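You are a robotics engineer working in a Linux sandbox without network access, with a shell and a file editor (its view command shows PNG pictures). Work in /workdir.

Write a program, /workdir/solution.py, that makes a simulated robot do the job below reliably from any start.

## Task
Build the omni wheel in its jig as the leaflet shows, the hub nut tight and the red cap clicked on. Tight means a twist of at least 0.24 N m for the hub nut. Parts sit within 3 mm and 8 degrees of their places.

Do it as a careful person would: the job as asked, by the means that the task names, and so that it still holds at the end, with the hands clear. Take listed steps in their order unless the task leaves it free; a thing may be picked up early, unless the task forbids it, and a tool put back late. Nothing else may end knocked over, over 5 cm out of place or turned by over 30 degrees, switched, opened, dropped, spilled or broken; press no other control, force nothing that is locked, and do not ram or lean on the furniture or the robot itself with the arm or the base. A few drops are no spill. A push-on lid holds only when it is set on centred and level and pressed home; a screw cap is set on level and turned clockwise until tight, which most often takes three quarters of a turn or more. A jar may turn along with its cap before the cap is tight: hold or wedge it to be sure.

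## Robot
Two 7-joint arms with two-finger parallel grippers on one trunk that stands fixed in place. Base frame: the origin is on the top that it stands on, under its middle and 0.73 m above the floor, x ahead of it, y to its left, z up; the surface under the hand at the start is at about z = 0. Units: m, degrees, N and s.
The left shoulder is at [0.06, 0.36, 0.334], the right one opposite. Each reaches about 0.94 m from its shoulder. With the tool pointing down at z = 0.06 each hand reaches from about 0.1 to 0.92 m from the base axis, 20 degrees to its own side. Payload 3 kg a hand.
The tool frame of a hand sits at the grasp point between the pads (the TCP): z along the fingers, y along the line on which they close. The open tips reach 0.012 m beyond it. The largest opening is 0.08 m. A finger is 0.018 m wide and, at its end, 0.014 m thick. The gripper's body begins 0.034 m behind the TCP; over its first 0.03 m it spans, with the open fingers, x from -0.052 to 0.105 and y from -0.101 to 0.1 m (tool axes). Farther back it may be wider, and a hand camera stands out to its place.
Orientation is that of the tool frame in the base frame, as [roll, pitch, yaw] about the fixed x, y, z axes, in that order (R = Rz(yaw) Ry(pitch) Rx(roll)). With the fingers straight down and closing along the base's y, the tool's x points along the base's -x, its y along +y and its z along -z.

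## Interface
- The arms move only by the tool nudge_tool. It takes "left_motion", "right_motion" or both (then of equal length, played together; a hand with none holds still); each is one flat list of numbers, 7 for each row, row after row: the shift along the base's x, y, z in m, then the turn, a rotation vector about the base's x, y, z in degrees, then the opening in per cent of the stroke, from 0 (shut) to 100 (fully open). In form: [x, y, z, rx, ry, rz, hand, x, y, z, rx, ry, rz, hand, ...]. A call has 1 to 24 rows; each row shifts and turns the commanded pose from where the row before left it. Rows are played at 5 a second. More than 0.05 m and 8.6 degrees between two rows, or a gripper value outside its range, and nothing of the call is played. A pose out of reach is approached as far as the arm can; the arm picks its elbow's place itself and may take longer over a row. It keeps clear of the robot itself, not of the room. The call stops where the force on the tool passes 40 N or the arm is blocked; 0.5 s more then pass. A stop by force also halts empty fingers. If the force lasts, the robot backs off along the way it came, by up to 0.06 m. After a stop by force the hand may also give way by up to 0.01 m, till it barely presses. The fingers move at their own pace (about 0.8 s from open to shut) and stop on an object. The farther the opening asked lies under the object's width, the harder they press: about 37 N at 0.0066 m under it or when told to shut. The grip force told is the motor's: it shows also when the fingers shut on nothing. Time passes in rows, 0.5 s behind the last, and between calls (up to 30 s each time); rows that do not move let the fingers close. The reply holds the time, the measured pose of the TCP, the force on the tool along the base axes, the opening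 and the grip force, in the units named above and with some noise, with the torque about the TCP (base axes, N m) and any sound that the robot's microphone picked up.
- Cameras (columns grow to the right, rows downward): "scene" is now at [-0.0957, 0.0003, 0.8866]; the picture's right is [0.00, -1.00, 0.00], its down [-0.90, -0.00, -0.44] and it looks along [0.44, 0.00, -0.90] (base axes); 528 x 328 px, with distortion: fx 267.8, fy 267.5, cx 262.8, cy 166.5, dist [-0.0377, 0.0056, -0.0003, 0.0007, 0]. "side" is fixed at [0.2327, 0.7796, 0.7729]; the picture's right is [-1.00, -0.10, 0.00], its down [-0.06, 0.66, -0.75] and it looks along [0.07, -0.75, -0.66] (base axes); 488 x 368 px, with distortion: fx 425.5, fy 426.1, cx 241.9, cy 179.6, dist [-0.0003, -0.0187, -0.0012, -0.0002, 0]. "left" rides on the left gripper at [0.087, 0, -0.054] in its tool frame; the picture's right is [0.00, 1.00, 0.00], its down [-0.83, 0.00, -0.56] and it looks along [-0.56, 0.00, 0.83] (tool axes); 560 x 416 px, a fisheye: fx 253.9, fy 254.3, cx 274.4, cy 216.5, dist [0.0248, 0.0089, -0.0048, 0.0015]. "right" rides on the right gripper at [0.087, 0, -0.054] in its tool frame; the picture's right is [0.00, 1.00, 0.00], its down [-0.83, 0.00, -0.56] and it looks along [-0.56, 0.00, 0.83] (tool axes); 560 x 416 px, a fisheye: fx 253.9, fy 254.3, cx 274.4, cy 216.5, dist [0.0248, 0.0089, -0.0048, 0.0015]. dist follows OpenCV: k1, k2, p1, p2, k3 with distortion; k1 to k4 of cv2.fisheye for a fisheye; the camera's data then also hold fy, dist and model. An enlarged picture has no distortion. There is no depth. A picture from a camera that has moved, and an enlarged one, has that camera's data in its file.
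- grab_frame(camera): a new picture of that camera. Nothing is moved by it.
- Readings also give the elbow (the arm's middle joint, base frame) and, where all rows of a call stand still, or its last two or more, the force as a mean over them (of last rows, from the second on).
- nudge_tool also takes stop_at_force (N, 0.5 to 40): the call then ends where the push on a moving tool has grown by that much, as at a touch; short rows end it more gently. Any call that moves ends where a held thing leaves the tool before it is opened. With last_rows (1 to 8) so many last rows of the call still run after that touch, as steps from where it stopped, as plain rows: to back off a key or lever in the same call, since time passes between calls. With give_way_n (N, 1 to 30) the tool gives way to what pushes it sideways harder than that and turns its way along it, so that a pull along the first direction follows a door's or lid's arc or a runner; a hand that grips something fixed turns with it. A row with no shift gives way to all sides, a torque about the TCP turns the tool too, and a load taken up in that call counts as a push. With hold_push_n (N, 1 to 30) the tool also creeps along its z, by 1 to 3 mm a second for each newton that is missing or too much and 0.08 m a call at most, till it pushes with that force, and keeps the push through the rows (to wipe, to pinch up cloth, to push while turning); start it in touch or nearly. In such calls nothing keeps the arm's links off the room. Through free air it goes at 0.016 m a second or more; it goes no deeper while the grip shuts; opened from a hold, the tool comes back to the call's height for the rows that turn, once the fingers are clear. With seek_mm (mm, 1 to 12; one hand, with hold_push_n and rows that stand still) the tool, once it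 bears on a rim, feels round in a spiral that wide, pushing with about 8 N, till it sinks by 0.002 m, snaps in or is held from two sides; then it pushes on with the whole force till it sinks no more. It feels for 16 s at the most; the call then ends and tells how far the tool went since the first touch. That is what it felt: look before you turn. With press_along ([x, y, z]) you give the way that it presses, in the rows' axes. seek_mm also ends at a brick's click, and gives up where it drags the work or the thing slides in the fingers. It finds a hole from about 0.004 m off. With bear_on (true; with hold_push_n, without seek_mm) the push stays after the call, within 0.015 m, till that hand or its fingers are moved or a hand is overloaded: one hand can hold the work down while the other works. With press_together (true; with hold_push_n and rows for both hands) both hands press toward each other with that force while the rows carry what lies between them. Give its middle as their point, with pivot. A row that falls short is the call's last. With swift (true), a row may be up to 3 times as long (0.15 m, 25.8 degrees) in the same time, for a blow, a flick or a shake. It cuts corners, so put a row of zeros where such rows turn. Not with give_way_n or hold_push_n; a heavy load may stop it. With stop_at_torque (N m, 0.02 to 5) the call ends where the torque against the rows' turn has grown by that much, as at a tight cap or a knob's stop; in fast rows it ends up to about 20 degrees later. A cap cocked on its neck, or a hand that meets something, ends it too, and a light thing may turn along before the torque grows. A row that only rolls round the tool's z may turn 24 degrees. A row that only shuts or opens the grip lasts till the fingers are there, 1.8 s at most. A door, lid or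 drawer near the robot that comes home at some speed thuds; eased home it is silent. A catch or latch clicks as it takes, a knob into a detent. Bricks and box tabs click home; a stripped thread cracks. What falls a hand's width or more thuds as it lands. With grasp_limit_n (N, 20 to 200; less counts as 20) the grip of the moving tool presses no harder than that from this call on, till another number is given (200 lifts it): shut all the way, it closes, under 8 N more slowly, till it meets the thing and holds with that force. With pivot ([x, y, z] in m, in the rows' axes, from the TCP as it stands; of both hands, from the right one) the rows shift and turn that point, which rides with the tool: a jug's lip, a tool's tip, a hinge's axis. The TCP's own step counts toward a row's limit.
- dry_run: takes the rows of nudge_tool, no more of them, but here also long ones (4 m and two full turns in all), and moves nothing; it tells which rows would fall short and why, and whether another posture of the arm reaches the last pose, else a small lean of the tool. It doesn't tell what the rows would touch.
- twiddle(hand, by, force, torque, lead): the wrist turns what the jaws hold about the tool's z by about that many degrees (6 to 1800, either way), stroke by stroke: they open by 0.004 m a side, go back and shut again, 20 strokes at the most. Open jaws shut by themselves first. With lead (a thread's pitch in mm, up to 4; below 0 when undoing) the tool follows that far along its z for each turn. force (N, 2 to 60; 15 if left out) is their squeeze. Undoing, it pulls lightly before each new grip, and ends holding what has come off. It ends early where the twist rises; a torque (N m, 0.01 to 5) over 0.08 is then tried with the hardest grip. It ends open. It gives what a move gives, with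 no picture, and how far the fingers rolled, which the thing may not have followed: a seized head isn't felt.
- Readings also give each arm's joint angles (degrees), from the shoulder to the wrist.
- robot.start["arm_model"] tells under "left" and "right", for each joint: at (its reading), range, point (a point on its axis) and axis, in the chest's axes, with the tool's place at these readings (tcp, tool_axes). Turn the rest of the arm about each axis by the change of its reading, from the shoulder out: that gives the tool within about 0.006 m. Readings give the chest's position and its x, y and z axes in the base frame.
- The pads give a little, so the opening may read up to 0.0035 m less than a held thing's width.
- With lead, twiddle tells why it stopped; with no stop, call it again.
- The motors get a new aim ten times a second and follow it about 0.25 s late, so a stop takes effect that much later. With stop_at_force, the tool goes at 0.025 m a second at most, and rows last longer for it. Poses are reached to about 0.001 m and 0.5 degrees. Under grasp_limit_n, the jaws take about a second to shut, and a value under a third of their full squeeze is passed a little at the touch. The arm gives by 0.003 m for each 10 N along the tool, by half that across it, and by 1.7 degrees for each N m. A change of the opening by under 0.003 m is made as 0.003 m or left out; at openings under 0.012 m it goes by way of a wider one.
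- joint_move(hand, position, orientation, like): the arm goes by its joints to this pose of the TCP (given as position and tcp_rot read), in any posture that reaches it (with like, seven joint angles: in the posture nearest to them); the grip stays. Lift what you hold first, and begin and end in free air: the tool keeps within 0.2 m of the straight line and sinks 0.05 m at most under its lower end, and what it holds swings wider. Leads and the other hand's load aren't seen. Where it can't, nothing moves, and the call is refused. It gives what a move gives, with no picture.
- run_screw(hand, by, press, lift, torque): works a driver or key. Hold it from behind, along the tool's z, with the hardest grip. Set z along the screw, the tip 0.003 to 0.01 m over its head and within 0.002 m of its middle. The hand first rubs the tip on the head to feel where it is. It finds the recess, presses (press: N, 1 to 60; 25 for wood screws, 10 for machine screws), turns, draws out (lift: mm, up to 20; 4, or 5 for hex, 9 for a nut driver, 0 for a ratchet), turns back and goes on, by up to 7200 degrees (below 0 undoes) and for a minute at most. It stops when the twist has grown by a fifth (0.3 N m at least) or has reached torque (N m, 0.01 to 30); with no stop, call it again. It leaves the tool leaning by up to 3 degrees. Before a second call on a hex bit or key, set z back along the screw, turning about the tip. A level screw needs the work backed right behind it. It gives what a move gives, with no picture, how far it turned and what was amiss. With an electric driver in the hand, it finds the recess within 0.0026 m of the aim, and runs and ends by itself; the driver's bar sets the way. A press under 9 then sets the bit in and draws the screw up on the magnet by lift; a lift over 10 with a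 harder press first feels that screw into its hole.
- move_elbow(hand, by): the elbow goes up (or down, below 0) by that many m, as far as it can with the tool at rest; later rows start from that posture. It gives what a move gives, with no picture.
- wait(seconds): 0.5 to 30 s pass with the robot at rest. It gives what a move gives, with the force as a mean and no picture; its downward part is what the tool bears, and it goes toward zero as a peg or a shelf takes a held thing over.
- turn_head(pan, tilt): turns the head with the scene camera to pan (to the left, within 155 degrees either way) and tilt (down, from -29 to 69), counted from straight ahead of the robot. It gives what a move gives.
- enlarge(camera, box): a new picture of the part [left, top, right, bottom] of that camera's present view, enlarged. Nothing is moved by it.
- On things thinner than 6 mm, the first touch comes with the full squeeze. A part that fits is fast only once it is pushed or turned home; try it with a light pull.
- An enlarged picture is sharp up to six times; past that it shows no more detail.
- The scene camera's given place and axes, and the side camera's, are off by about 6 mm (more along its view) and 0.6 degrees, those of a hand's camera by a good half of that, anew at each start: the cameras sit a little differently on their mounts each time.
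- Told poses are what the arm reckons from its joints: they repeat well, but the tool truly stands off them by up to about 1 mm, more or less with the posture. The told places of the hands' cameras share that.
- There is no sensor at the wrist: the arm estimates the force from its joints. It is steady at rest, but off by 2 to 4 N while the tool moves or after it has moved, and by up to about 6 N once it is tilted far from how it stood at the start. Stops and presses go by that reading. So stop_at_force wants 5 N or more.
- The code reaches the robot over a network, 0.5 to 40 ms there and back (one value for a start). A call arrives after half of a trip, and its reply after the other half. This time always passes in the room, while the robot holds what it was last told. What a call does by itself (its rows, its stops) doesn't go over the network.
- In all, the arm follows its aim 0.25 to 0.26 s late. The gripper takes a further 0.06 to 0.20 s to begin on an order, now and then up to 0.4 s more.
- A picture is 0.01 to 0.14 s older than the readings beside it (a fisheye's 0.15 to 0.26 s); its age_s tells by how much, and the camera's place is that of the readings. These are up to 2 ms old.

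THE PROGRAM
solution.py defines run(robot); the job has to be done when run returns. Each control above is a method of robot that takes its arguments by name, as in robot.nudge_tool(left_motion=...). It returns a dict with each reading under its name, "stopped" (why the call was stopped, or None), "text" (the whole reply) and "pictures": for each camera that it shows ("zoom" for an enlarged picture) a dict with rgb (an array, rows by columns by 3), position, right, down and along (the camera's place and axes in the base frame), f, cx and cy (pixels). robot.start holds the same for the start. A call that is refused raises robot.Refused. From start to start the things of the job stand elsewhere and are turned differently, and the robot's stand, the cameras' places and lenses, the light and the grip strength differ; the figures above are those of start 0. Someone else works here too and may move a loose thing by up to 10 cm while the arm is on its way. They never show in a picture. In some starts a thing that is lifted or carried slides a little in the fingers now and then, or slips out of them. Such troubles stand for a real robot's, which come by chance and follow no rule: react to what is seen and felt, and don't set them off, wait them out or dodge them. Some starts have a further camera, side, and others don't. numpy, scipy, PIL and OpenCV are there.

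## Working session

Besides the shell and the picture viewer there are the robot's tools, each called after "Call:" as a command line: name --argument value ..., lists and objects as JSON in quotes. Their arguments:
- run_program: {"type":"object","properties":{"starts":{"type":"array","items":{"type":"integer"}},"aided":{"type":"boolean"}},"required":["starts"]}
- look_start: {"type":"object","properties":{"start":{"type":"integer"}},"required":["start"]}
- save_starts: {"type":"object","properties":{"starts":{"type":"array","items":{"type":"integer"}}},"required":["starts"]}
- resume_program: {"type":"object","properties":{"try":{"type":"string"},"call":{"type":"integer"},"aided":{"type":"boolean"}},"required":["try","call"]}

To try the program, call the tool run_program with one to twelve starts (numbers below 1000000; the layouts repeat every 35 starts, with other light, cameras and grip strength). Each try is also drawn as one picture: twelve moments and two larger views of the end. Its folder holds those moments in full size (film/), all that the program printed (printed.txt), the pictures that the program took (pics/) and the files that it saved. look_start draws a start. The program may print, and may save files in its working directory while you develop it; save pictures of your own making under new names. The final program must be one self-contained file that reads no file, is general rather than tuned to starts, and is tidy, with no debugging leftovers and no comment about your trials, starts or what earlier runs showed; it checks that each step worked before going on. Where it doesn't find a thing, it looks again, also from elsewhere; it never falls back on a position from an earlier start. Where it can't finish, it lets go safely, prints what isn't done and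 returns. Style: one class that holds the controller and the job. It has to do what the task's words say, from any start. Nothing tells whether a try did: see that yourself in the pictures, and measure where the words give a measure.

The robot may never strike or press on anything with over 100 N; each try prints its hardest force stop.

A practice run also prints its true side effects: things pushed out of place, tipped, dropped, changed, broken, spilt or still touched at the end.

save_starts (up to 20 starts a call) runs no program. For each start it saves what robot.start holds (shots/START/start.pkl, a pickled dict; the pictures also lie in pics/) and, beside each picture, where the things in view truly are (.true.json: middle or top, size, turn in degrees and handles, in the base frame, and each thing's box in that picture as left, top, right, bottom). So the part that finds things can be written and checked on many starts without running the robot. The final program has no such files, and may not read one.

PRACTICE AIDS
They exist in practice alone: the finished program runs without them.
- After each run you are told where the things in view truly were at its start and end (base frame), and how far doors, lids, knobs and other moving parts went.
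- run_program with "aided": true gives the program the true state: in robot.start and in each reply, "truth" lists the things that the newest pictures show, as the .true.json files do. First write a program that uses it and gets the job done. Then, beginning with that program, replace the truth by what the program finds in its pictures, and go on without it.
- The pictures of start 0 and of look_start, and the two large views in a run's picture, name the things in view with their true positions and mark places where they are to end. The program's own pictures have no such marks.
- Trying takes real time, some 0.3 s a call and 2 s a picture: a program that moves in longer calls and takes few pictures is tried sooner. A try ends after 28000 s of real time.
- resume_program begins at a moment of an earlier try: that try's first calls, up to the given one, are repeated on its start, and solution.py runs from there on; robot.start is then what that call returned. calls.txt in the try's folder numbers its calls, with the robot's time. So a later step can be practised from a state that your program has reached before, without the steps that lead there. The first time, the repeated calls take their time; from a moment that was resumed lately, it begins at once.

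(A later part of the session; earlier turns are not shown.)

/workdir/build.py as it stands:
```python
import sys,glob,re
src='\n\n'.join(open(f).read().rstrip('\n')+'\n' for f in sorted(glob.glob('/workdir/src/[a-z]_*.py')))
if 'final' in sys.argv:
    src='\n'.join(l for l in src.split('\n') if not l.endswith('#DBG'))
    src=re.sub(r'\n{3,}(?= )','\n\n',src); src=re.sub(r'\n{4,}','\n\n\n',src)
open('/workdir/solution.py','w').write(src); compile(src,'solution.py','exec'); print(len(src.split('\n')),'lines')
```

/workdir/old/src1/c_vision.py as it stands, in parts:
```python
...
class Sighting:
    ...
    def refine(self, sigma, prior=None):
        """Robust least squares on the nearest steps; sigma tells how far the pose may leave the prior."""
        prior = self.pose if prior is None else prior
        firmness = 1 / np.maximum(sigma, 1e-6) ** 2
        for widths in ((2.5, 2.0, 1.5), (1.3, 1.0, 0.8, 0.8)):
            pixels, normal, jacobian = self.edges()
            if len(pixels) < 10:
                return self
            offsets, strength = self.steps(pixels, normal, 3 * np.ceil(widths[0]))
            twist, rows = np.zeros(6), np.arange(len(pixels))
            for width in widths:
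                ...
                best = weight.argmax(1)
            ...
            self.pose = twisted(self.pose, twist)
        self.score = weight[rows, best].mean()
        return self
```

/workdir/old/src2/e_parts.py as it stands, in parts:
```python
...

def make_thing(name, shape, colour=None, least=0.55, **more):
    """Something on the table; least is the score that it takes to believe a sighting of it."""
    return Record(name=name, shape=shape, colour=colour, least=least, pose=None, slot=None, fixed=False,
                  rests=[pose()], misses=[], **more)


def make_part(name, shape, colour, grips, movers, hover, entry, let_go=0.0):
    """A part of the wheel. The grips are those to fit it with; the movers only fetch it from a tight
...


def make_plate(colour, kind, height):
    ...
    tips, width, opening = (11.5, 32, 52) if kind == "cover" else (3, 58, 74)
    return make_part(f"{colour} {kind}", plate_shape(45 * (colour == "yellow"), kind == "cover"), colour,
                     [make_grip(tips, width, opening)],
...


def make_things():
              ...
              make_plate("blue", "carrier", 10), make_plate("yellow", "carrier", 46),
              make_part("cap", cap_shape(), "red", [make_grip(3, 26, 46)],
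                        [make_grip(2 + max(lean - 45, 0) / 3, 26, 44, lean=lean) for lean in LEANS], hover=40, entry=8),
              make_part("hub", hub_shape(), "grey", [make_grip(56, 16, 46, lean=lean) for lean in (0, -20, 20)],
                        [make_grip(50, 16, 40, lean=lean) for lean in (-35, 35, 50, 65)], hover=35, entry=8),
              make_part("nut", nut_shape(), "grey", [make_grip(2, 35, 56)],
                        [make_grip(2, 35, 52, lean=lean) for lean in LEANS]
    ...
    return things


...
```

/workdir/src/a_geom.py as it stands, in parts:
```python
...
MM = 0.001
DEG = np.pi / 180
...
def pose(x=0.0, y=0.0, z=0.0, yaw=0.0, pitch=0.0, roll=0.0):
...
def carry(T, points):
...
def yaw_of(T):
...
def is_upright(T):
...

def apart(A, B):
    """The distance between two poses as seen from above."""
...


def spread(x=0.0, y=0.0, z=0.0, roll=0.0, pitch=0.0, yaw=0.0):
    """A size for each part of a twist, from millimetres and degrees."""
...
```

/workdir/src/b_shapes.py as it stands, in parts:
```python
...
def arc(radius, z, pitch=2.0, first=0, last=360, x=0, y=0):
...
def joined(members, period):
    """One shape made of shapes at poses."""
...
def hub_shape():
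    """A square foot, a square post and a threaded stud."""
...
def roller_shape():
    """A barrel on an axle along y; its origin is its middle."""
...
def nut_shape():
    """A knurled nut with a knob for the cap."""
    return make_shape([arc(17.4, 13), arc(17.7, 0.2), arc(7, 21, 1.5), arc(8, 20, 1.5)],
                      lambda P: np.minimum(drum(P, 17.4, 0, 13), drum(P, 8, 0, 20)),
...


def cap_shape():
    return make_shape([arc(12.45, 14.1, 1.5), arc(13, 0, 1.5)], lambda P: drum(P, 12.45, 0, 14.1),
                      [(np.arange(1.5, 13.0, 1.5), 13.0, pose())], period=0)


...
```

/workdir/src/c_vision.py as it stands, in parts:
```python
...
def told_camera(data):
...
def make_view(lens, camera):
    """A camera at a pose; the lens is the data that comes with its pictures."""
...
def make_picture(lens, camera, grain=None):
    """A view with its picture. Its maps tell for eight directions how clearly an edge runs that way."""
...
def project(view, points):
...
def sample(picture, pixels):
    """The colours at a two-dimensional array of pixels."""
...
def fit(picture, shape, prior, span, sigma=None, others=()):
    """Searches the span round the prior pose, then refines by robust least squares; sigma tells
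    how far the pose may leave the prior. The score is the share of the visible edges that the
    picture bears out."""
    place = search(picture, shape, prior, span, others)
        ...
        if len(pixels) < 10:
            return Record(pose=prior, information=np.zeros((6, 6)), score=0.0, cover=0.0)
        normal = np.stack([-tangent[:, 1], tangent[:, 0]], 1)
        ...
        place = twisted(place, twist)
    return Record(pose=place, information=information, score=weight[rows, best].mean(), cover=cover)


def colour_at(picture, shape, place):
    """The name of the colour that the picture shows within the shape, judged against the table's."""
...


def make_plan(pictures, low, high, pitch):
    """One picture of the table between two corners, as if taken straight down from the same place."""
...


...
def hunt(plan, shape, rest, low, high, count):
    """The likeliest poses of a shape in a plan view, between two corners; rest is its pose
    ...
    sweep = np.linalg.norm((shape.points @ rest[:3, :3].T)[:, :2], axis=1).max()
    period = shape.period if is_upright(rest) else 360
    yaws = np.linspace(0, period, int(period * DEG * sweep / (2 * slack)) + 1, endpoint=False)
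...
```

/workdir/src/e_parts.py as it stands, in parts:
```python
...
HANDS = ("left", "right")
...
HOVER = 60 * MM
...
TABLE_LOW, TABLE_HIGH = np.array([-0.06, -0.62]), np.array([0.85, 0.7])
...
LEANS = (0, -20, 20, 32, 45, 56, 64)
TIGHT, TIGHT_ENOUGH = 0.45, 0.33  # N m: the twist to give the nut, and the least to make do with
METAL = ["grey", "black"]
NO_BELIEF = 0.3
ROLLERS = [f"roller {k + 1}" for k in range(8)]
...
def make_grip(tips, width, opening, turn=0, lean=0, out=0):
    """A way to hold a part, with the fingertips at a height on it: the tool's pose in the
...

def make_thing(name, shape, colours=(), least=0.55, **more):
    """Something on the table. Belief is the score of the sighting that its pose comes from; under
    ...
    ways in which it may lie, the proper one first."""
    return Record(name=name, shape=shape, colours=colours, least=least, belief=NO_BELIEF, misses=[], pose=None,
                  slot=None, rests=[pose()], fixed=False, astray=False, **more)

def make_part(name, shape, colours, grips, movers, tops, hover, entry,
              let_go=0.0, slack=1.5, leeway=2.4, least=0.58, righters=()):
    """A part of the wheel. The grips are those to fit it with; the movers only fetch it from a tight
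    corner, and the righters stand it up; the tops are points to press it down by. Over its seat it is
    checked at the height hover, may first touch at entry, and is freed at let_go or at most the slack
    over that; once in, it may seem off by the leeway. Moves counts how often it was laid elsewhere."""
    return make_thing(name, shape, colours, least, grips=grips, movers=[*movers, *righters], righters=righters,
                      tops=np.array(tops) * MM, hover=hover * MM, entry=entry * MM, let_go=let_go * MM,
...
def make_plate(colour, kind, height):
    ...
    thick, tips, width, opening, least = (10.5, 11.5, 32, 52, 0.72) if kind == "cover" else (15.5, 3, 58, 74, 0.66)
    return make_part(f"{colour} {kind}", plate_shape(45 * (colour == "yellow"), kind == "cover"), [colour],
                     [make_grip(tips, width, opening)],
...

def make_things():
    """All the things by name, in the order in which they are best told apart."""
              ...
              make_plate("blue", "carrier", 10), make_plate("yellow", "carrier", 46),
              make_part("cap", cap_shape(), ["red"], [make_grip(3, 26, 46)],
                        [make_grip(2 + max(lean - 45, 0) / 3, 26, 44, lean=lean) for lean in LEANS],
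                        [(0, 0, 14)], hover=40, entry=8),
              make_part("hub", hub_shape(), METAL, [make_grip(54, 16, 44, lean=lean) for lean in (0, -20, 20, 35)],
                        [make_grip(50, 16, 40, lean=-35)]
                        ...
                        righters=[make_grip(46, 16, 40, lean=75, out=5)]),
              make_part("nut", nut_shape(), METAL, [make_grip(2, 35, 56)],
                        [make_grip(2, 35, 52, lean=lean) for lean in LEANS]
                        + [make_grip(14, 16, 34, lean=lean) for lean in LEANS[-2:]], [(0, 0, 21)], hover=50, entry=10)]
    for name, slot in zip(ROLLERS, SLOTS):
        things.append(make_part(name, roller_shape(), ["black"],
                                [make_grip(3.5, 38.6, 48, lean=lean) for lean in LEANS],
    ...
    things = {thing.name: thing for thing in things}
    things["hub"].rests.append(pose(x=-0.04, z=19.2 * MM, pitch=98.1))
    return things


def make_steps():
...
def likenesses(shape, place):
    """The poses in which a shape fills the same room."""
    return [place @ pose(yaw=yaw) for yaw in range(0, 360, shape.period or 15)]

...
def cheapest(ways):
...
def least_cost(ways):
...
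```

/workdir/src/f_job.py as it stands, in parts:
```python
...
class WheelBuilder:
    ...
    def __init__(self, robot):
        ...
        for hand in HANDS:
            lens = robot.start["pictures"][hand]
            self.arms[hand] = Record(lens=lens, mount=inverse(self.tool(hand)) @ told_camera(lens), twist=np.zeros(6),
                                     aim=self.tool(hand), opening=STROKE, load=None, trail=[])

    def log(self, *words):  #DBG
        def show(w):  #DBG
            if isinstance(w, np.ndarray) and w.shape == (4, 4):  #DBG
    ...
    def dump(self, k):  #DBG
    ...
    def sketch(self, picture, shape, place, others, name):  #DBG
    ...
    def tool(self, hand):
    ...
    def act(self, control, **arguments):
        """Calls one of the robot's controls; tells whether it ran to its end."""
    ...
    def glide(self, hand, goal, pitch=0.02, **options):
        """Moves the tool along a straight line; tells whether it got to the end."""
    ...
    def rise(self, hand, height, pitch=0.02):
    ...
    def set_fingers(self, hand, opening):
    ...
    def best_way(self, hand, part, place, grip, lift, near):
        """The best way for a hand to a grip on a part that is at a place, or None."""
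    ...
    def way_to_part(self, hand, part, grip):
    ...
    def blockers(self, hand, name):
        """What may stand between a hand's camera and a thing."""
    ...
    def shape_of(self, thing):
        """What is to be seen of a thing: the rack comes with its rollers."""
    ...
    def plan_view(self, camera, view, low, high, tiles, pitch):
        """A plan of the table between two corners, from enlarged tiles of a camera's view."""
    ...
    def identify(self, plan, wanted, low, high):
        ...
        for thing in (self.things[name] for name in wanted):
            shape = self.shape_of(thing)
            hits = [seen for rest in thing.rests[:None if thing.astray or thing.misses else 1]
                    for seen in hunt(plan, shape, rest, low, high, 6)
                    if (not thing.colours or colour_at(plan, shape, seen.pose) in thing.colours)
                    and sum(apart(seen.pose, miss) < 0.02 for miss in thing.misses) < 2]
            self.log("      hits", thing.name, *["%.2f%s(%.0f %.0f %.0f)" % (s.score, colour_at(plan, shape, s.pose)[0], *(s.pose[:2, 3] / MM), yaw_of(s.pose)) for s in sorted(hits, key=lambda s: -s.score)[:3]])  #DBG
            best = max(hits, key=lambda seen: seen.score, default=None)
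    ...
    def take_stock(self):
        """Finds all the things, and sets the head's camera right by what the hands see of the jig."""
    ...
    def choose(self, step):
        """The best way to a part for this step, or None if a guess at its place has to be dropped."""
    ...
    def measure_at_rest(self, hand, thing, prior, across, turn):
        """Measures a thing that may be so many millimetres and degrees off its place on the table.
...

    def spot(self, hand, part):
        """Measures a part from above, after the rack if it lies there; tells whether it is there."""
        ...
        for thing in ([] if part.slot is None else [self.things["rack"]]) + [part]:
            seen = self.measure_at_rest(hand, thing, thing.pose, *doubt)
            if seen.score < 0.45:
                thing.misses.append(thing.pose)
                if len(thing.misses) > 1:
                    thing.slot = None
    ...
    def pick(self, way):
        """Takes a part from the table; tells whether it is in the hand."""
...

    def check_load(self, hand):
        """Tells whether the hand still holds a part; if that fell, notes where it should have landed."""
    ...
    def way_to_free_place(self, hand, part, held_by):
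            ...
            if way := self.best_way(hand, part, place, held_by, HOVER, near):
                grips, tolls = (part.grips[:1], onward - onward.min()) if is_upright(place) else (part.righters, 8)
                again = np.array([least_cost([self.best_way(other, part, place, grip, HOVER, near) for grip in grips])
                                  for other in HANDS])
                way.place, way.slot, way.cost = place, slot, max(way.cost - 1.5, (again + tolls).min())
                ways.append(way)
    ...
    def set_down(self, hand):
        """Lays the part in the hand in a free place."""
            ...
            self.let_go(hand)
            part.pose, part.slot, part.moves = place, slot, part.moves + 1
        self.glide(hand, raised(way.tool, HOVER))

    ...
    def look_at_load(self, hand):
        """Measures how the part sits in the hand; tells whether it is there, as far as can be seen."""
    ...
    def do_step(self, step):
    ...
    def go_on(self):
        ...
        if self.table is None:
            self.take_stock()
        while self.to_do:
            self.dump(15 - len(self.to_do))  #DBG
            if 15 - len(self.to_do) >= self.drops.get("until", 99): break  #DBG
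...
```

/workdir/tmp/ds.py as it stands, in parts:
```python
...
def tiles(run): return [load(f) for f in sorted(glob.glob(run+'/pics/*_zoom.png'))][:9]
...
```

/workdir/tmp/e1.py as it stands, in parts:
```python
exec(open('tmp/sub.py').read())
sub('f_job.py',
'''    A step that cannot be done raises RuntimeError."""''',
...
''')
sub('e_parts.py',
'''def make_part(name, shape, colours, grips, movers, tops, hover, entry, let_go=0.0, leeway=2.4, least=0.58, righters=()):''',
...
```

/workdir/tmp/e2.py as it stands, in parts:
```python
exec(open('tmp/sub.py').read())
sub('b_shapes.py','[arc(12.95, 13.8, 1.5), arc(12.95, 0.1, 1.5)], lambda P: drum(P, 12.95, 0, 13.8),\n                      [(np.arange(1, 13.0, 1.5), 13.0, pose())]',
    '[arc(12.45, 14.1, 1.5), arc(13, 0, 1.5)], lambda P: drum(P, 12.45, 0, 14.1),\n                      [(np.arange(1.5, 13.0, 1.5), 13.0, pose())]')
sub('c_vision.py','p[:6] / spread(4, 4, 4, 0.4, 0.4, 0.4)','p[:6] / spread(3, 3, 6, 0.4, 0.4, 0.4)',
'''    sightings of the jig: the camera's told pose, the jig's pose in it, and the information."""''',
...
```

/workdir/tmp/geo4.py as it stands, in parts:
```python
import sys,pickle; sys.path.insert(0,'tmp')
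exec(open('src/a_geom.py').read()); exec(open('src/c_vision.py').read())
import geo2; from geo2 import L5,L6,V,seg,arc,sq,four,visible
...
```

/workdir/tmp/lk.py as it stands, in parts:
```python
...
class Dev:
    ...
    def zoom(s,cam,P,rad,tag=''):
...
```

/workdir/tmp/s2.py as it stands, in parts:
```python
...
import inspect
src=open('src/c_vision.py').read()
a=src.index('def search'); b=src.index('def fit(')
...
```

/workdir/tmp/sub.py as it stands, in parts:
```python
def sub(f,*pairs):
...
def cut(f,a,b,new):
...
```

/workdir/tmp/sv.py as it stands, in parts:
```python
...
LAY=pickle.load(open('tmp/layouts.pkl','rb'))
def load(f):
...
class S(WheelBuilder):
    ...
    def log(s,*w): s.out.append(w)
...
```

```bash
cd /workdir && cat tmp/ml.py; cat > tmp/hue2.py <<'E'
exec(open('tmp/sv.py').read().split('def job')[0])
def job(d):
  try:
    cv2.setNumThreads(1); s=S(d); v=s.tiles[0]
    if abs(v['position'][2]-.887)>.05: return None
    plan=s.plan_view('scene',make_view(v,told_camera(v)),TABLE_LOW,TABLE_HIGH,3,1.25*MM)
    L=LAY[int(d.split('start')[1])%35]; o={}
    for n in ['blue cover','blue carrier','yellow cover','yellow carrier','cap','nut','hub']:
        if n not in L: continue
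        sh=s.things[n].shape; f=fit(plan,sh,L[n],spread(25,25,0,0,0,3*(sh.period>0)))
        if f.score<.55: continue
        inner = sh.middle + (sh.points - sh.middle) * (0.7, 0.7, 1)
        o[n]=np.log((sample(plan, project(plan, carry(f.pose, inner))[None])[0].clip(0) + 4)/(plan.usual+4))
    return d,o
  except Exception as e: return None
if __name__=='__main__':
    D={d.split('start')[1]:os.path.abspath(d) for d in sorted(glob.glob('runs/*start*')) if len(glob.glob(d+'/pics/*zoom.json'))>9}
    with Pool(2) as P: R=[r for r in P.map(job,list(D.values())) if r]
    pickle.dump(R,open('tmp/hue2.pkl','wb')); print(len(R))
E
OMP_NUM_THREADS=1 timeout 550 python3 tmp/hue2.py; python3 - <<'E'
import pickle,numpy as np
R=pickle.load(open('/workdir/tmp/hue2.pkl','rb'))
for n in ['blue cover','blue carrier','yellow cover','yellow carrier','cap','nut','hub']:
    M=np.array([np.median(o[n],0) for d,o in R if n in o]); S=[d.split('start')[1] for d,o in R if n in o]
    x,y=M[:,0]-M[:,1],M[:,2]-M[:,1]; r=np.hypot(x,y); a=np.degrees(np.arctan2(y,x))
    print(n,len(M),'sat',np.percentile(r,[0,2,10,50,90,100]).round(2),'hue',np.percentile(a,[0,2,50,98,100]).round(),[S[k] for k in np.argsort(r)[:3]])
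E
```

```text
import pickle,glob,sys,time
for f in sorted(glob.glob('/workdir/src/[a-e]_*.py')): exec(open(f).read())
cv2.setNumThreads(0); TH=make_things()
def ms(*runs):
    out=[]
    for r in runs:
        for f in sorted(glob.glob(f'/workdir/runs/{r}/m*.pkl')):
            m=Record(**pickle.load(open(f,'rb'))); m.file=f[14:]; out.append(m)
    return out
def others(m):
    o=[(TH[n].shape,p) for n,p in m.poses.items() if n!=m.name and apart(p,m.tool)<.13]
    if m.load and m.load[0]!=m.name: o.append((TH[m.load[0]].shape,m.tool@m.load[1]))
    return o+[(fingers_shape(m.gap),m.tool)]
def pic(m): return make_picture(m.lens,m.camera)
def fmt(w): return "(%.1f %.1f %.1f | %.1f %.1f %.1f)" % (*(w[:3, 3] / MM), *Rotation.from_matrix(w[:3, :3]).as_euler("xyz", degrees=True))
def draw(m,shape,place,sc=1.5,crop=True):
    p=pic(m); im=np.clip(m.lens['rgb'][:,:,::-1]*(110/max(np.median(m.lens['rgb']),60)),0,255).astype(np.uint8); im=cv2.resize(im,None,fx=sc,fy=sc,interpolation=cv2.INTER_CUBIC)
    for q in edges_in(p,shape,place,others(m))[0]: cv2.circle(im,tuple(np.rint(((q+.5)*sc-.5)*8).astype(int).tolist()),7,(0,255,0),-1,cv2.LINE_AA,3)
    return im
def sheet(ims,nc,out='/workdir/tmp/a.png'):
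    h=max(i.shape[0] for i in ims); w=max(i.shape[1] for i in ims); o=[]
    for i in ims: c=np.zeros((h,w,3),np.uint8); c[:i.shape[0],:i.shape[1]]=i; o.append(c)
    while len(o)%nc: o.append(o[0]*0)
    cv2.imwrite(out,np.vstack([np.hstack(o[i:i+nc]) for i in range(0,len(o),nc)]))
def dims(M,fn,x,free,z,n=3,sig=spread(3,3,.15,.1,.1,3),w0=2.5):
    P=[pic(m) for m in M]; O=[others(m) for m in M]; T=[pose(*m.pose[:2,3],z(m),yaw_of(m.pose)) for m in M]; T0=list(T)
    def alledges(s,eye): return np.vstack([s.edges]+[moved(contour(h,r,carry(inverse(t),eye)/MM),t) for h,r,t in s.rounds])
    for it in range(n):
        s=fn(x); S=[fn({**x,k:x[k]+.002}) for k in free]; k=len(free); N=k+6*len(M); H=np.zeros((N,N)); g=np.zeros(N); sc=[]
        for i,(p,o,t) in enumerate(zip(P,O,T)):
            eye=carry(inverse(t),p.camera[:3,3]); E=alledges(s,eye); px,nn,J,_=edges_in(p,s,t,o)
            allpx=project(p,carry(t,E[:,:3]*MM)); idx=np.linalg.norm(px[:,None]-allpx,axis=2).argmin(1)
            D=np.stack([((project(p,carry(t,alledges(q,eye)[idx,:3]*MM))-px)*nn).sum(1)/.002 for q in S],1)
            of,st=colour_steps(p,px,nn,9); w=st*np.exp(-.5*(of/(w0 if it<n-2 else 1.3))**2); b=w.argmax(1); r=np.arange(len(px)); w=w[r,b]; sc.append(w.mean())
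            A=np.zeros((len(px),N)); A[:,:k]=D; A[:,k+6*i:k+6*i+6]=J; H+=A.T*w@A/4; g+=A.T*w@of[r,b]/4
            sl=slice(k+6*i,k+6*i+6); H[sl,sl]+=np.diag(1/sig**2); g[sl]+=twist_between(t,T0[i])/sig**2
        H[:k,:k]+=np.eye(k)*.5; d=np.linalg.solve(H,g); x={**x,**{a:x[a]+e for a,e in zip(free,d)}}
        T=[twisted(t,d[k+6*i:k+6*i+6]) for i,t in enumerate(T)]
    print({a:round(float(x[a]),2) for a in free},np.round(sc,2),np.round([t[2,3]/MM for t in T],1)); return x,T
99
blue cover 99 sat [0.19 0.33 0.44 0.53 0.78 0.92] hue [117. 118. 125. 137. 145.] ['289', '290', '298']
blue carrier 94 sat [0.39 0.46 0.59 0.7  0.82 0.9 ] hue [122. 125. 130. 136. 137.] ['289', '290', '298']
yellow cover 99 sat [0.28 0.32 0.36 0.43 0.69 1.17] hue [-92. -86. -79. -74. -72.] ['290', '289', '170']
yellow carrier 90 sat [0.03 0.55 0.64 0.79 1.08 1.4 ] hue [-88. -86. -81. -78.  43.] ['90', '295', '140']
cap 96 sat [0.09 0.62 0.7  0.89 1.08 1.2 ] hue [-62.  -4.   0.   5.   6.] ['232', '221', '90']
nut 94 sat [0.01 0.01 0.02 0.05 0.11 0.15] hue [-154. -137.  127.  171.  174.] ['227', '218', '84']
hub 98 sat [0.   0.01 0.01 0.04 0.07 0.12] hue [-177. -165.  100.  166.  172.] ['298', '134', '4']
```

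```bash
cd /workdir && python3 - <<'E'
import pickle,numpy as np
R=pickle.load(open('/workdir/tmp/hue2.pkl','rb'))
H=dict(blue=128,yellow=-80,red=0)
for n in ['blue cover','blue carrier','yellow cover','yellow carrier','cap','nut','hub']:
    s=n.ljust(15)
    for c,a in H.items():
        V=[]
        for d,o in R:
            if n in o:
                x,y=o[n][:,0]-o[n][:,1],o[n][:,2]-o[n][:,1]; t=np.radians(a)
                al,ac=x*np.cos(t)+y*np.sin(t),-x*np.sin(t)+y*np.cos(t)
                V.append(np.percentile(al-np.abs(ac),[50,70]))
        V=np.sort(V,0); s+=' %s %s %s..%s'%(c,V[0].round(2),V[1].round(2),V[-1].round(2))
    print(s)
E
```

```text
blue cover      blue [0.1  0.25] [0.23 0.35]..[0.8  0.82] yellow [-1.33 -1.25] [-1.31 -1.23]..[-0.26 -0.2 ] red [-1.35 -1.27] [-1.32 -1.25]..[-0.25 -0.19]
blue carrier    blue [0.32 0.36] [0.41 0.45]..[0.83 0.85] yellow [-1.26 -1.16] [-1.26 -1.14]..[-0.54 -0.5 ] red [-1.28 -1.18] [-1.28 -1.17]..[-0.54 -0.5 ]
yellow cover    blue [-1.64 -1.55] [-1.64 -1.51]..[-0.35 -0.32] yellow [0.24 0.35] [0.26 0.36]..[1.12 1.18] red [-1.05 -0.98] [-1.04 -0.96]..[-0.19 -0.16]
yellow carrier  blue [-1.82 -1.53] [-1.61 -1.46]..[-0.06 -0.02] yellow [0.03 0.45] [0.43 0.52]..[1.31 1.37] red [-1.12 -0.9 ] [-0.98 -0.87]..[-0.11 -0.07]
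cap             blue [-1.69 -1.66] [-1.65 -1.61]..[-0.12 -0.11] yellow [-0.89 -0.88] [-0.87 -0.86]..[0.05 0.07] red [-0.03  0.58] [0.52 0.62]..[1.11 1.12]
nut             blue [-0.17 -0.16] [-0.17 -0.15]..[0.15 0.15] yellow [-0.21 -0.21] [-0.2  -0.19]..[0.12 0.12] red [-0.22 -0.21] [-0.21 -0.19]..[0.02 0.03]
hub             blue [-0.11 -0.08] [-0.11 -0.05]..[0.1  0.13] yellow [-0.14 -0.13] [-0.12 -0.06]..[0.07 0.11] red [-0.15 -0.13] [-0.13 -0.08]..[0.   0.01]
```

```bash
cd /workdir && cat tmp/sub.py && cat > tmp/e9.py <<'E'
exec(open('tmp/sub.py').read())
s=open('src/c_vision.py').read()
a=s.index('def colour_at'); b=s.index('def make_plan')
s=s[:a]+'''def has_colour(picture, shape, place, colour):
    """Whether the picture shows a colour within the shape, judged against the table's. Glare may
    leave little of a colour, but does not change its hue."""
    inner = shape.middle + (shape.points - shape.middle) * (0.7, 0.7, 1)
    own = sample(picture, project(picture, carry(place, inner))[None])[0]
    red, green, blue = np.log((own.clip(0) + 4) / (picture.usual + 4)).T
    tints = {name: (red - green + 1j * (blue - green)) / np.exp(1j * hue * DEG) for name, hue in HUES.items()}
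    strengths = {name: tint.real - np.abs(tint.imag) for name, tint in tints.items()}
    if colour in HUES:
        return np.percentile(strengths[colour], 70) > 0.12
    return max(map(np.median, strengths.values())) < 0.22 and (colour == "metal" or np.median(green) < -0.35)


'''+s[b:]
open('src/c_vision.py','w').write(s)
sub('c_vision.py','''pictures

def told_camera''','''pictures

HUES = {"red": 0, "blue": 128, "yellow": -80}


def told_camera''',
'''The score is the share of the visible edges that the
    picture bears out."""''','''The score is the share of the visible edges that the
    picture bears out; the evidence counts the edges for the pose less those against it."""''',
'score=0.0, cover=0.0)','score=0.0, cover=0.0, evidence=-np.inf)',
'''    return Record(pose=place, information=information, score=weight[rows, best].mean(), cover=cover)''',
'''    score = weight[rows, best].mean()
    return Record(pose=place, information=information, score=score, cover=cover, evidence=(score - 0.4) * len(rows))''',
'period = shape.period if is_upright(rest) else 360','period = shape.period if is_level(rest) else 360')
sub('a_geom.py','''def apart(A''','''def is_level(T):
    """Whether a pose is upright or upside down."""
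    return abs(T[2, 2]) > 0.9


def apart(A''')
sub('b_shapes.py','[arc(17.4, 13), arc(17.7, 0.2), arc(7, 21, 1.5), arc(8, 20, 1.5)]','[arc(17.4, 13), arc(17.7, 0.2), arc(7, 21, 1.5), arc(8, 20, 1.5), arc(5.3, 0, 1)]',
'[arc(12.45, 14.1, 1.5), arc(13, 0, 1.5)]','[arc(12.45, 14.1, 1.5), arc(13, 0, 1.5), arc(8.3, 0, 1)]')
sub('e_parts.py','METAL = ["grey", "black"]\n','',
'def make_thing(name, shape, colours=(), least','def make_thing(name, shape, colour=None, least',
'shape=shape, colours=colours,','shape=shape, colour=colour,',
'def make_part(name, shape, colours, grips','def make_part(name, shape, colour, grips',
'make_thing(name, shape, colours, least, grips','make_thing(name, shape, colour, least, grips',
'kind == "cover"), [colour],','kind == "cover"), colour,',
'roller_shape(), ["black"],','roller_shape(), "black",',
'hub_shape(), METAL,','hub_shape(), "metal",',
'''corner, and the righters stand it up; the tops are points to press it down by. Over its seat it is
    checked at the height hover, may first touch at entry, and is freed at let_go or at most the slack
    over that; once in, it may seem off by the leeway. Moves counts how often it was laid elsewhere."""''',
'''corner, and each righter turns it from one of its rests to the one before; the tops are points to
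    press it down by. Over its seat it is checked at the height hover, may first touch at entry, and is
    freed at let_go or at most the slack over that; once in, it may seem off by the leeway. Moves
    counts how often it was laid elsewhere."""''',
'''              make_part("cap", cap_shape(), ["red"], [make_grip(3, 26, 46)],
                        [make_grip(2 + max(lean - 45, 0) / 3, 26, 44, lean=lean) for lean in LEANS],
                        [(0, 0, 14)], hover=40, entry=8),''',
'''              make_part("cap", cap_shape(), "red", [make_grip(3, 26, 46)],
                        [make_grip(2 + max(lean - 45, 0) / 3, 26, 44, lean=lean) for lean in LEANS[:-2]]
                        + [make_grip(-2, 26, 44, lean=lean, out=4 * np.sign(lean)) for lean in (-90, 90)],
                        [(0, 0, 14)], hover=40, entry=8,
                        righters=[make_grip(8.5, 26, 44, lean=60, out=5), make_grip(3, 26, 44, lean=150, out=9)]),''',
'''              make_part("nut", nut_shape(), METAL, [make_grip(2, 35, 56)],
                        [make_grip(2, 35, 52, lean=lean) for lean in LEANS]
                        + [make_grip(14, 16, 34, lean=lean) for lean in LEANS[-2:]], [(0, 0, 21)], hover=50, entry=10)]''',
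'''              make_part("nut", nut_shape(), "metal", [make_grip(2, 35, 56)],
                        [make_grip(2, 35, 52, lean=lean) for lean in LEANS[:-1]]
                        + [make_grip(15, 16, 44, lean=64, out=5)]
                        + [make_grip(-2.5, 35, 52, lean=lean) for lean in (-90, 90)],
                        [(0, 0, 21)], hover=50, entry=10,
                        righters=[make_grip(8.5, 35, 52, lean=60, out=5), make_grip(2, 35, 52, lean=120),
                                  make_grip(16, 35, 52, lean=180)])]''',
'''    things["hub"].rests.append(pose(x=-0.04, z=19.2 * MM, pitch=98.1))
''','''    things["hub"].rests.append(pose(x=-0.04, z=19.2 * MM, pitch=98.1))
    for name, angles in (("cap", (90, 180)), ("nut", (90, 143, 180))):
        things[name].rests += [tipped(things[name].shape, angle) for angle in angles]
''',
'''def make_things():''','''def tipped(shape, angle):
    """The pose in which a shape, tipped over by an angle, lies on the table with its middle over the origin."""
    turned = pose(pitch=angle)
    return pose(-carry(turned, shape.middle)[0], 0, -carry(turned, shape.points)[:, 2].min()) @ turned


def make_things():''',
'''    """The poses in which a shape fills the same room."""
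''','''    """The poses in which a shape fills the same room; of a round one on its side, those with a level y."""
    if not (shape.period or is_level(place)):
        return [place @ pose(yaw=np.degrees(np.arctan2(place[2, 1], place[2, 0])) + yaw) for yaw in (0, 180)]
''')
sub('f_job.py','''                    if (not thing.colours or colour_at(plan, shape, seen.pose) in thing.colours)''','''                    if (not thing.colour or has_colour(plan, shape, seen.pose, thing.colour))''',
'"%.2f%s(%.0f %.0f %.0f)" % (s.score, colour_at(plan, shape, s.pose)[0], *(s.pose[:2, 3] / MM), yaw_of(s.pose))','"%.2f(%.0f %.0f %.0f up%.1f)" % (s.score, *(s.pose[:2, 3] / MM), yaw_of(s.pose), s.pose[2, 2])',
'''    def spot(self, hand, part):''','''    def tell_rest(self, hand, part, seen):
        """The likeliest of a sighting of a round part and the other ways in which that may lie there."""
        x, y, _ = carry(part.pose, part.shape.middle)
        z, others = max(carry(part.pose, part.shape.points)[:, 2].min(), 0), self.blockers(hand, part.name)
        sightings = [seen]
        for rest in part.rests:
            shape, turn = joined([(part.shape, rest)], 360), 0 if is_level(rest) else 15
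            for yaw in range(0, 360, 2 * turn or 360):
                sightings.append(fit(seen.picture, shape, pose(x, y, z, yaw), spread(12, 12, 0, 0, 0, turn),
                                     spread(12, 12, 0.5, 0, 0, turn), others))
                sightings[-1].pose = sightings[-1].pose @ rest
        self.log("      rests", *["%.0f/%.2f/up%.1f" % (s.evidence, s.score, s.pose[2, 2]) for s in sightings[:1] + sorted(sightings[1:], key=lambda s: -s.evidence)[:5]])  #DBG
        self.sketch(seen.picture, part.shape, max(sightings, key=lambda seen: seen.evidence).pose, others, "rest")  #DBG
        return max(sightings, key=lambda sighting: sighting.evidence)

    def spot(self, hand, part):''',
'''            seen = self.measure_at_rest(hand, thing, thing.pose, *doubt)
''','''            seen = self.measure_at_rest(hand, thing, thing.pose, *doubt)
            if (thing.astray or thing.misses) and not thing.shape.period:
                seen = self.tell_rest(hand, thing, seen)
''',
'''                grips, tolls = (part.grips[:1], onward - onward.min()) if is_upright(place) else (part.righters, 8)
                again = np.array([least_cost([self.best_way(other, part, place, grip, HOVER, near) for grip in grips])
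                                  for other in HANDS])
''','''                turns = np.argmin([abs(rest[2, 2] - place[2, 2]) for rest in part.rests])
                grip, tolls = (part.righters[turns - 1], 8 * turns) if turns else (part.grips[0], onward - onward.min())
                again = np.array([least_cost([self.best_way(other, part, place, grip, HOVER, near)]) for other in HANDS])
''',
'''            part.pose, part.slot, part.moves = place, slot, part.moves + 1
''','''            part.pose, part.slot, part.moves, part.astray = place, slot, part.moves + 1, not is_upright(place)
''',
'''            self.take_stock()
''','''            self.take_stock()
        if "flip" in self.drops: return self.test_flip()  #DBG
''',
'''    def check_load(self''','''    def test_flip(self):  #DBG
        rng = np.random.default_rng(int(self.robot.start["left_position"][0] * 1e5))  #DBG
        for step in self.to_do[-2:]:  #DBG
            part = self.things[step.title]; rests = part.rests; self.to_do = [step] + self.to_do[-2:]  #DBG
            if self.things["hub"].fixed is False: real = self.things["hub"].pose  #DBG
            if self.drops["flip"] == "chain":  #DBG
                for k in range(int(rng.integers(self.drops.get("least", 1), len(rests)))):  #DBG
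                    for _ in range(5):  #DBG
                        way = cheapest([self.way_to_part(h, part, part.righters[k]) for h in HANDS])  #DBG
                        if way and self.pick(way): break  #DBG
                    else: self.log("TEST cannot tip"); break  #DBG
                    free = self.free_places  #DBG
                    self.free_places = lambda p, n: ((a, b) for a, b in free(p, n) if abs(a[2, 2] - rests[k + 1][2, 2]) < .01)  #DBG
                    self.set_down(way.hand); del self.free_places; self.log("TEST tipped", part.name, k + 1, part.pose)  #DBG
                part.pose = pose(*carry(part.pose, part.shape.middle)[:2] + rng.uniform(-1, 1, 2) * self.drops.get("off", 8) * MM); part.astray = True  #DBG
            else:  #DBG
                while not ((way := self.choose(step)) and self.pick(way)): pass  #DBG
                hand = way.hand; arm = self.arms[hand]; self.rise(hand, 0.07)  #DBG
                self.glide(hand, arm.aim @ pose(pitch=rng.uniform(35, 60))); self.rise(hand, self.drops.get("height", .1) - self.tool(hand)[2, 3])  #DBG
                self.set_fingers(hand, .07); self.act("wait", seconds=1); self.set_fingers(hand, 0); self.log("TEST DROP", part.name); self.check_load(hand)  #DBG
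            for _ in range(12):  #DBG
                way = self.choose(step)  #DBG
                if way and self.pick(way):  #DBG
                    ok = self.look_at_load(way.hand); self.set_down(way.hand)  #DBG
                    if way.is_final: self.log("TEST final grip", part.name, ok); break  #DBG
        self.to_do = []  #DBG

    def check_load(self''')
E
python3 tmp/e9.py && python3 build.py && awk 'length>120 && !/#DBG/' solution.py; grep -n "colours\|colour_at\|METAL" solution.py
```

```text
def sub(f,*pairs):
    f='/workdir/src/'+f
    s=open(f).read()
    for a,b in zip(pairs[::2],pairs[1::2]):
        assert a in s,(f,a); s=s.replace(a,b)
    open(f,'w').write(s)
def cut(f,a,b,new):
    f='/workdir/src/'+f
    s=open(f).read(); i=s.index(a); j=s.index(b,i+1) if b else len(s)
    open(f,'w').write(s[:i]+new+s[j:])
1839 lines
                again = np.array([least_cost([self.best_way(other, part, place, grip, HOVER, near)]) for other in HANDS])
380:    """The colours at a two-dimensional array of pixels."""
```

```bash
cd /workdir && cat > tmp/e9.py <<'E'
exec(open('tmp/sub.py').read())
sub('f_job.py','''            if self.things["hub"].fixed is False: real = self.things["hub"].pose  #DBG
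''','',
'''        for step in self.to_do[-2:]:  #DBG
''','''        self.do_step(self.to_do[0])  #DBG
        for step in self.to_do[-2:]:  #DBG
''',
'''                again = np.array([least_cost([self.best_way(other, part, place, grip, HOVER, near)]) for other in HANDS])
                way.place, way.slot, way.cost = place, slot, max(way.cost - 1.5, (again + tolls).min())''',
'''                again = [least_cost([self.best_way(other, part, place, grip, HOVER, near)]) for other in HANDS]
                way.place, way.slot, way.cost = place, slot, max(way.cost - 1.5, np.add(again, tolls).min())''')
E
python3 tmp/e9.py; python3 build.py; cat > tmp/r285.py <<'E'
exec(open('tmp/ml.py').read()); import json
def load(f):
    d=json.load(open(f.replace('.png','.json'))); d['rgb']=cv2.imread(f)[:,:,::-1].copy(); return d
def plan_of(ns,low,high,pitch):
    pics=[make_picture(d,told_camera(d)) for d in [load('runs/037_start285/pics/%03d_zoom.png'%n) for n in ns]]
    return make_plan(pics,low-.05,high+(.25,.1),pitch)
for ns,low,high,p in (((490,491,492,493),np.array([.25,-.28]),np.array([.55,.02]),MM),(range(501,510),TABLE_LOW,TABLE_HIGH,1.25*MM)):
    plan=plan_of(ns,low,high,p)
    for n in ('nut','cap'):
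        for r in TH[n].rests:
            t=time.time(); H=hunt(plan,TH[n].shape,r,low,high,6)
            print(n,r[2,2].round(1),['%.2f%s(%.0f %.0f)'%(s.score,'+-'[not has_colour(plan,TH[n].shape,s.pose,TH[n].colour)],*(s.pose[:2,3]/MM)) for s in H],'%.1fs'%(time.time()-t))
E
OMP_NUM_THREADS=1 python3 tmp/r285.py
```

```text
1839 lines
nut 1.0 ['0.55+(437 -83)', '0.49-(348 -244)', '0.34+(549 -127)', '0.31+(550 -13)', '0.22+(418 -91)', '0.18+(522 -130)'] 0.1s
nut 0.0 ['0.51+(551 -123)', '0.47+(554 -48)', '0.46-(351 -233)', '0.34+(327 -217)', '0.34+(425 -93)', '0.23+(515 -163)'] 1.0s
nut -0.8 ['0.70+(440 -80)', '0.51-(353 -235)', '0.44+(551 9)', '0.37+(544 -14)', '0.35+(427 -91)', '0.28+(513 -128)'] 0.9s
nut -1.0 ['0.47+(438 -82)', '0.46-(349 -241)', '0.36+(545 16)', '0.33+(546 -15)', '0.30+(549 -52)', '0.18+(516 -130)'] 0.1s
cap 1.0 ['0.77+(353 -246)', '0.44-(443 -81)', '0.40-(422 -85)', '0.36-(547 -18)', '0.26-(414 -99)', '0.19-(405 -177)'] 0.1s
cap 0.0 ['0.57-(552 -49)', '0.49-(288 -277)', '0.48-(331 -236)', '0.48-(318 -247)', '0.46-(302 -263)', '0.44-(405 -94)'] 0.6s
cap -1.0 ['0.63+(353 -245)', '0.44-(445 -80)', '0.41-(429 -83)', '0.38-(549 -62)', '0.35-(546 -43)', '0.34-(546 -17)'] 0.1s
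nut 1.0 ['0.64-(359 6)', '0.54+(532 121)', '0.53-(571 -79)', '0.52+(707 37)', '0.45-(336 -242)', '0.44+(416 -80)'] 0.2s
nut 0.0 ['0.71+(4 57)', '0.70+(-12 -13)', '0.63+(-17 64)', '0.62+(589 -45)', '0.61+(566 -45)', '0.58+(350 62)'] 2.5s
nut -0.8 ['0.68-(361 5)', '0.66+(431 -73)', '0.55-(353 6)', '0.50+(322 33)', '0.49+(318 -26)', '0.48-(330 -239)'] 2.1s
nut -1.0 ['0.70-(359 6)', '0.47+(739 -12)', '0.45+(428 -75)', '0.43-(332 -240)', '0.42+(666 -89)', '0.40+(401 -75)'] 0.1s
cap 1.0 ['0.79+(341 -239)', '0.63-(366 9)', '0.59-(535 125)', '0.55-(553 233)', '0.47+(565 127)', '0.41-(409 -71)'] 0.1s
cap 0.0 ['0.82-(548 -31)', '0.74-(-18 -28)', '0.73-(341 76)', '0.72-(350 77)', '0.71-(360 -51)', '0.63-(322 75)'] 1.5s
cap -1.0 ['0.70-(365 9)', '0.62-(534 124)', '0.62+(341 -239)', '0.61+(613 92)', '0.61-(557 236)', '0.52+(567 128)'] 0.1s
```

```bash
cd /workdir && cat > tmp/e9.py <<'E'
exec(open('tmp/sub.py').read())
cut('f_job.py','''            shape = self.shape_of(thing)
            hits = [''','''            self.log("      hits"''','''            shape, hits = self.shape_of(thing), []
            for rest in thing.rests[:None if thing.astray or thing.misses else 1]:
                if thing.astray or all(seen.score < thing.least for seen in hits):
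                    hits += [seen for seen in hunt(plan, shape, rest, low, high, 6)
                             if (not thing.colour or has_colour(plan, shape, seen.pose, thing.colour))
                             and sum(apart(seen.pose, miss) < 0.02 for miss in thing.misses) < 2]
''')
E
python3 tmp/e9.py; python3 build.py; echo '{"flip":"chain","least":2}' > tmp/drop.json
```

```text
1840 lines
```

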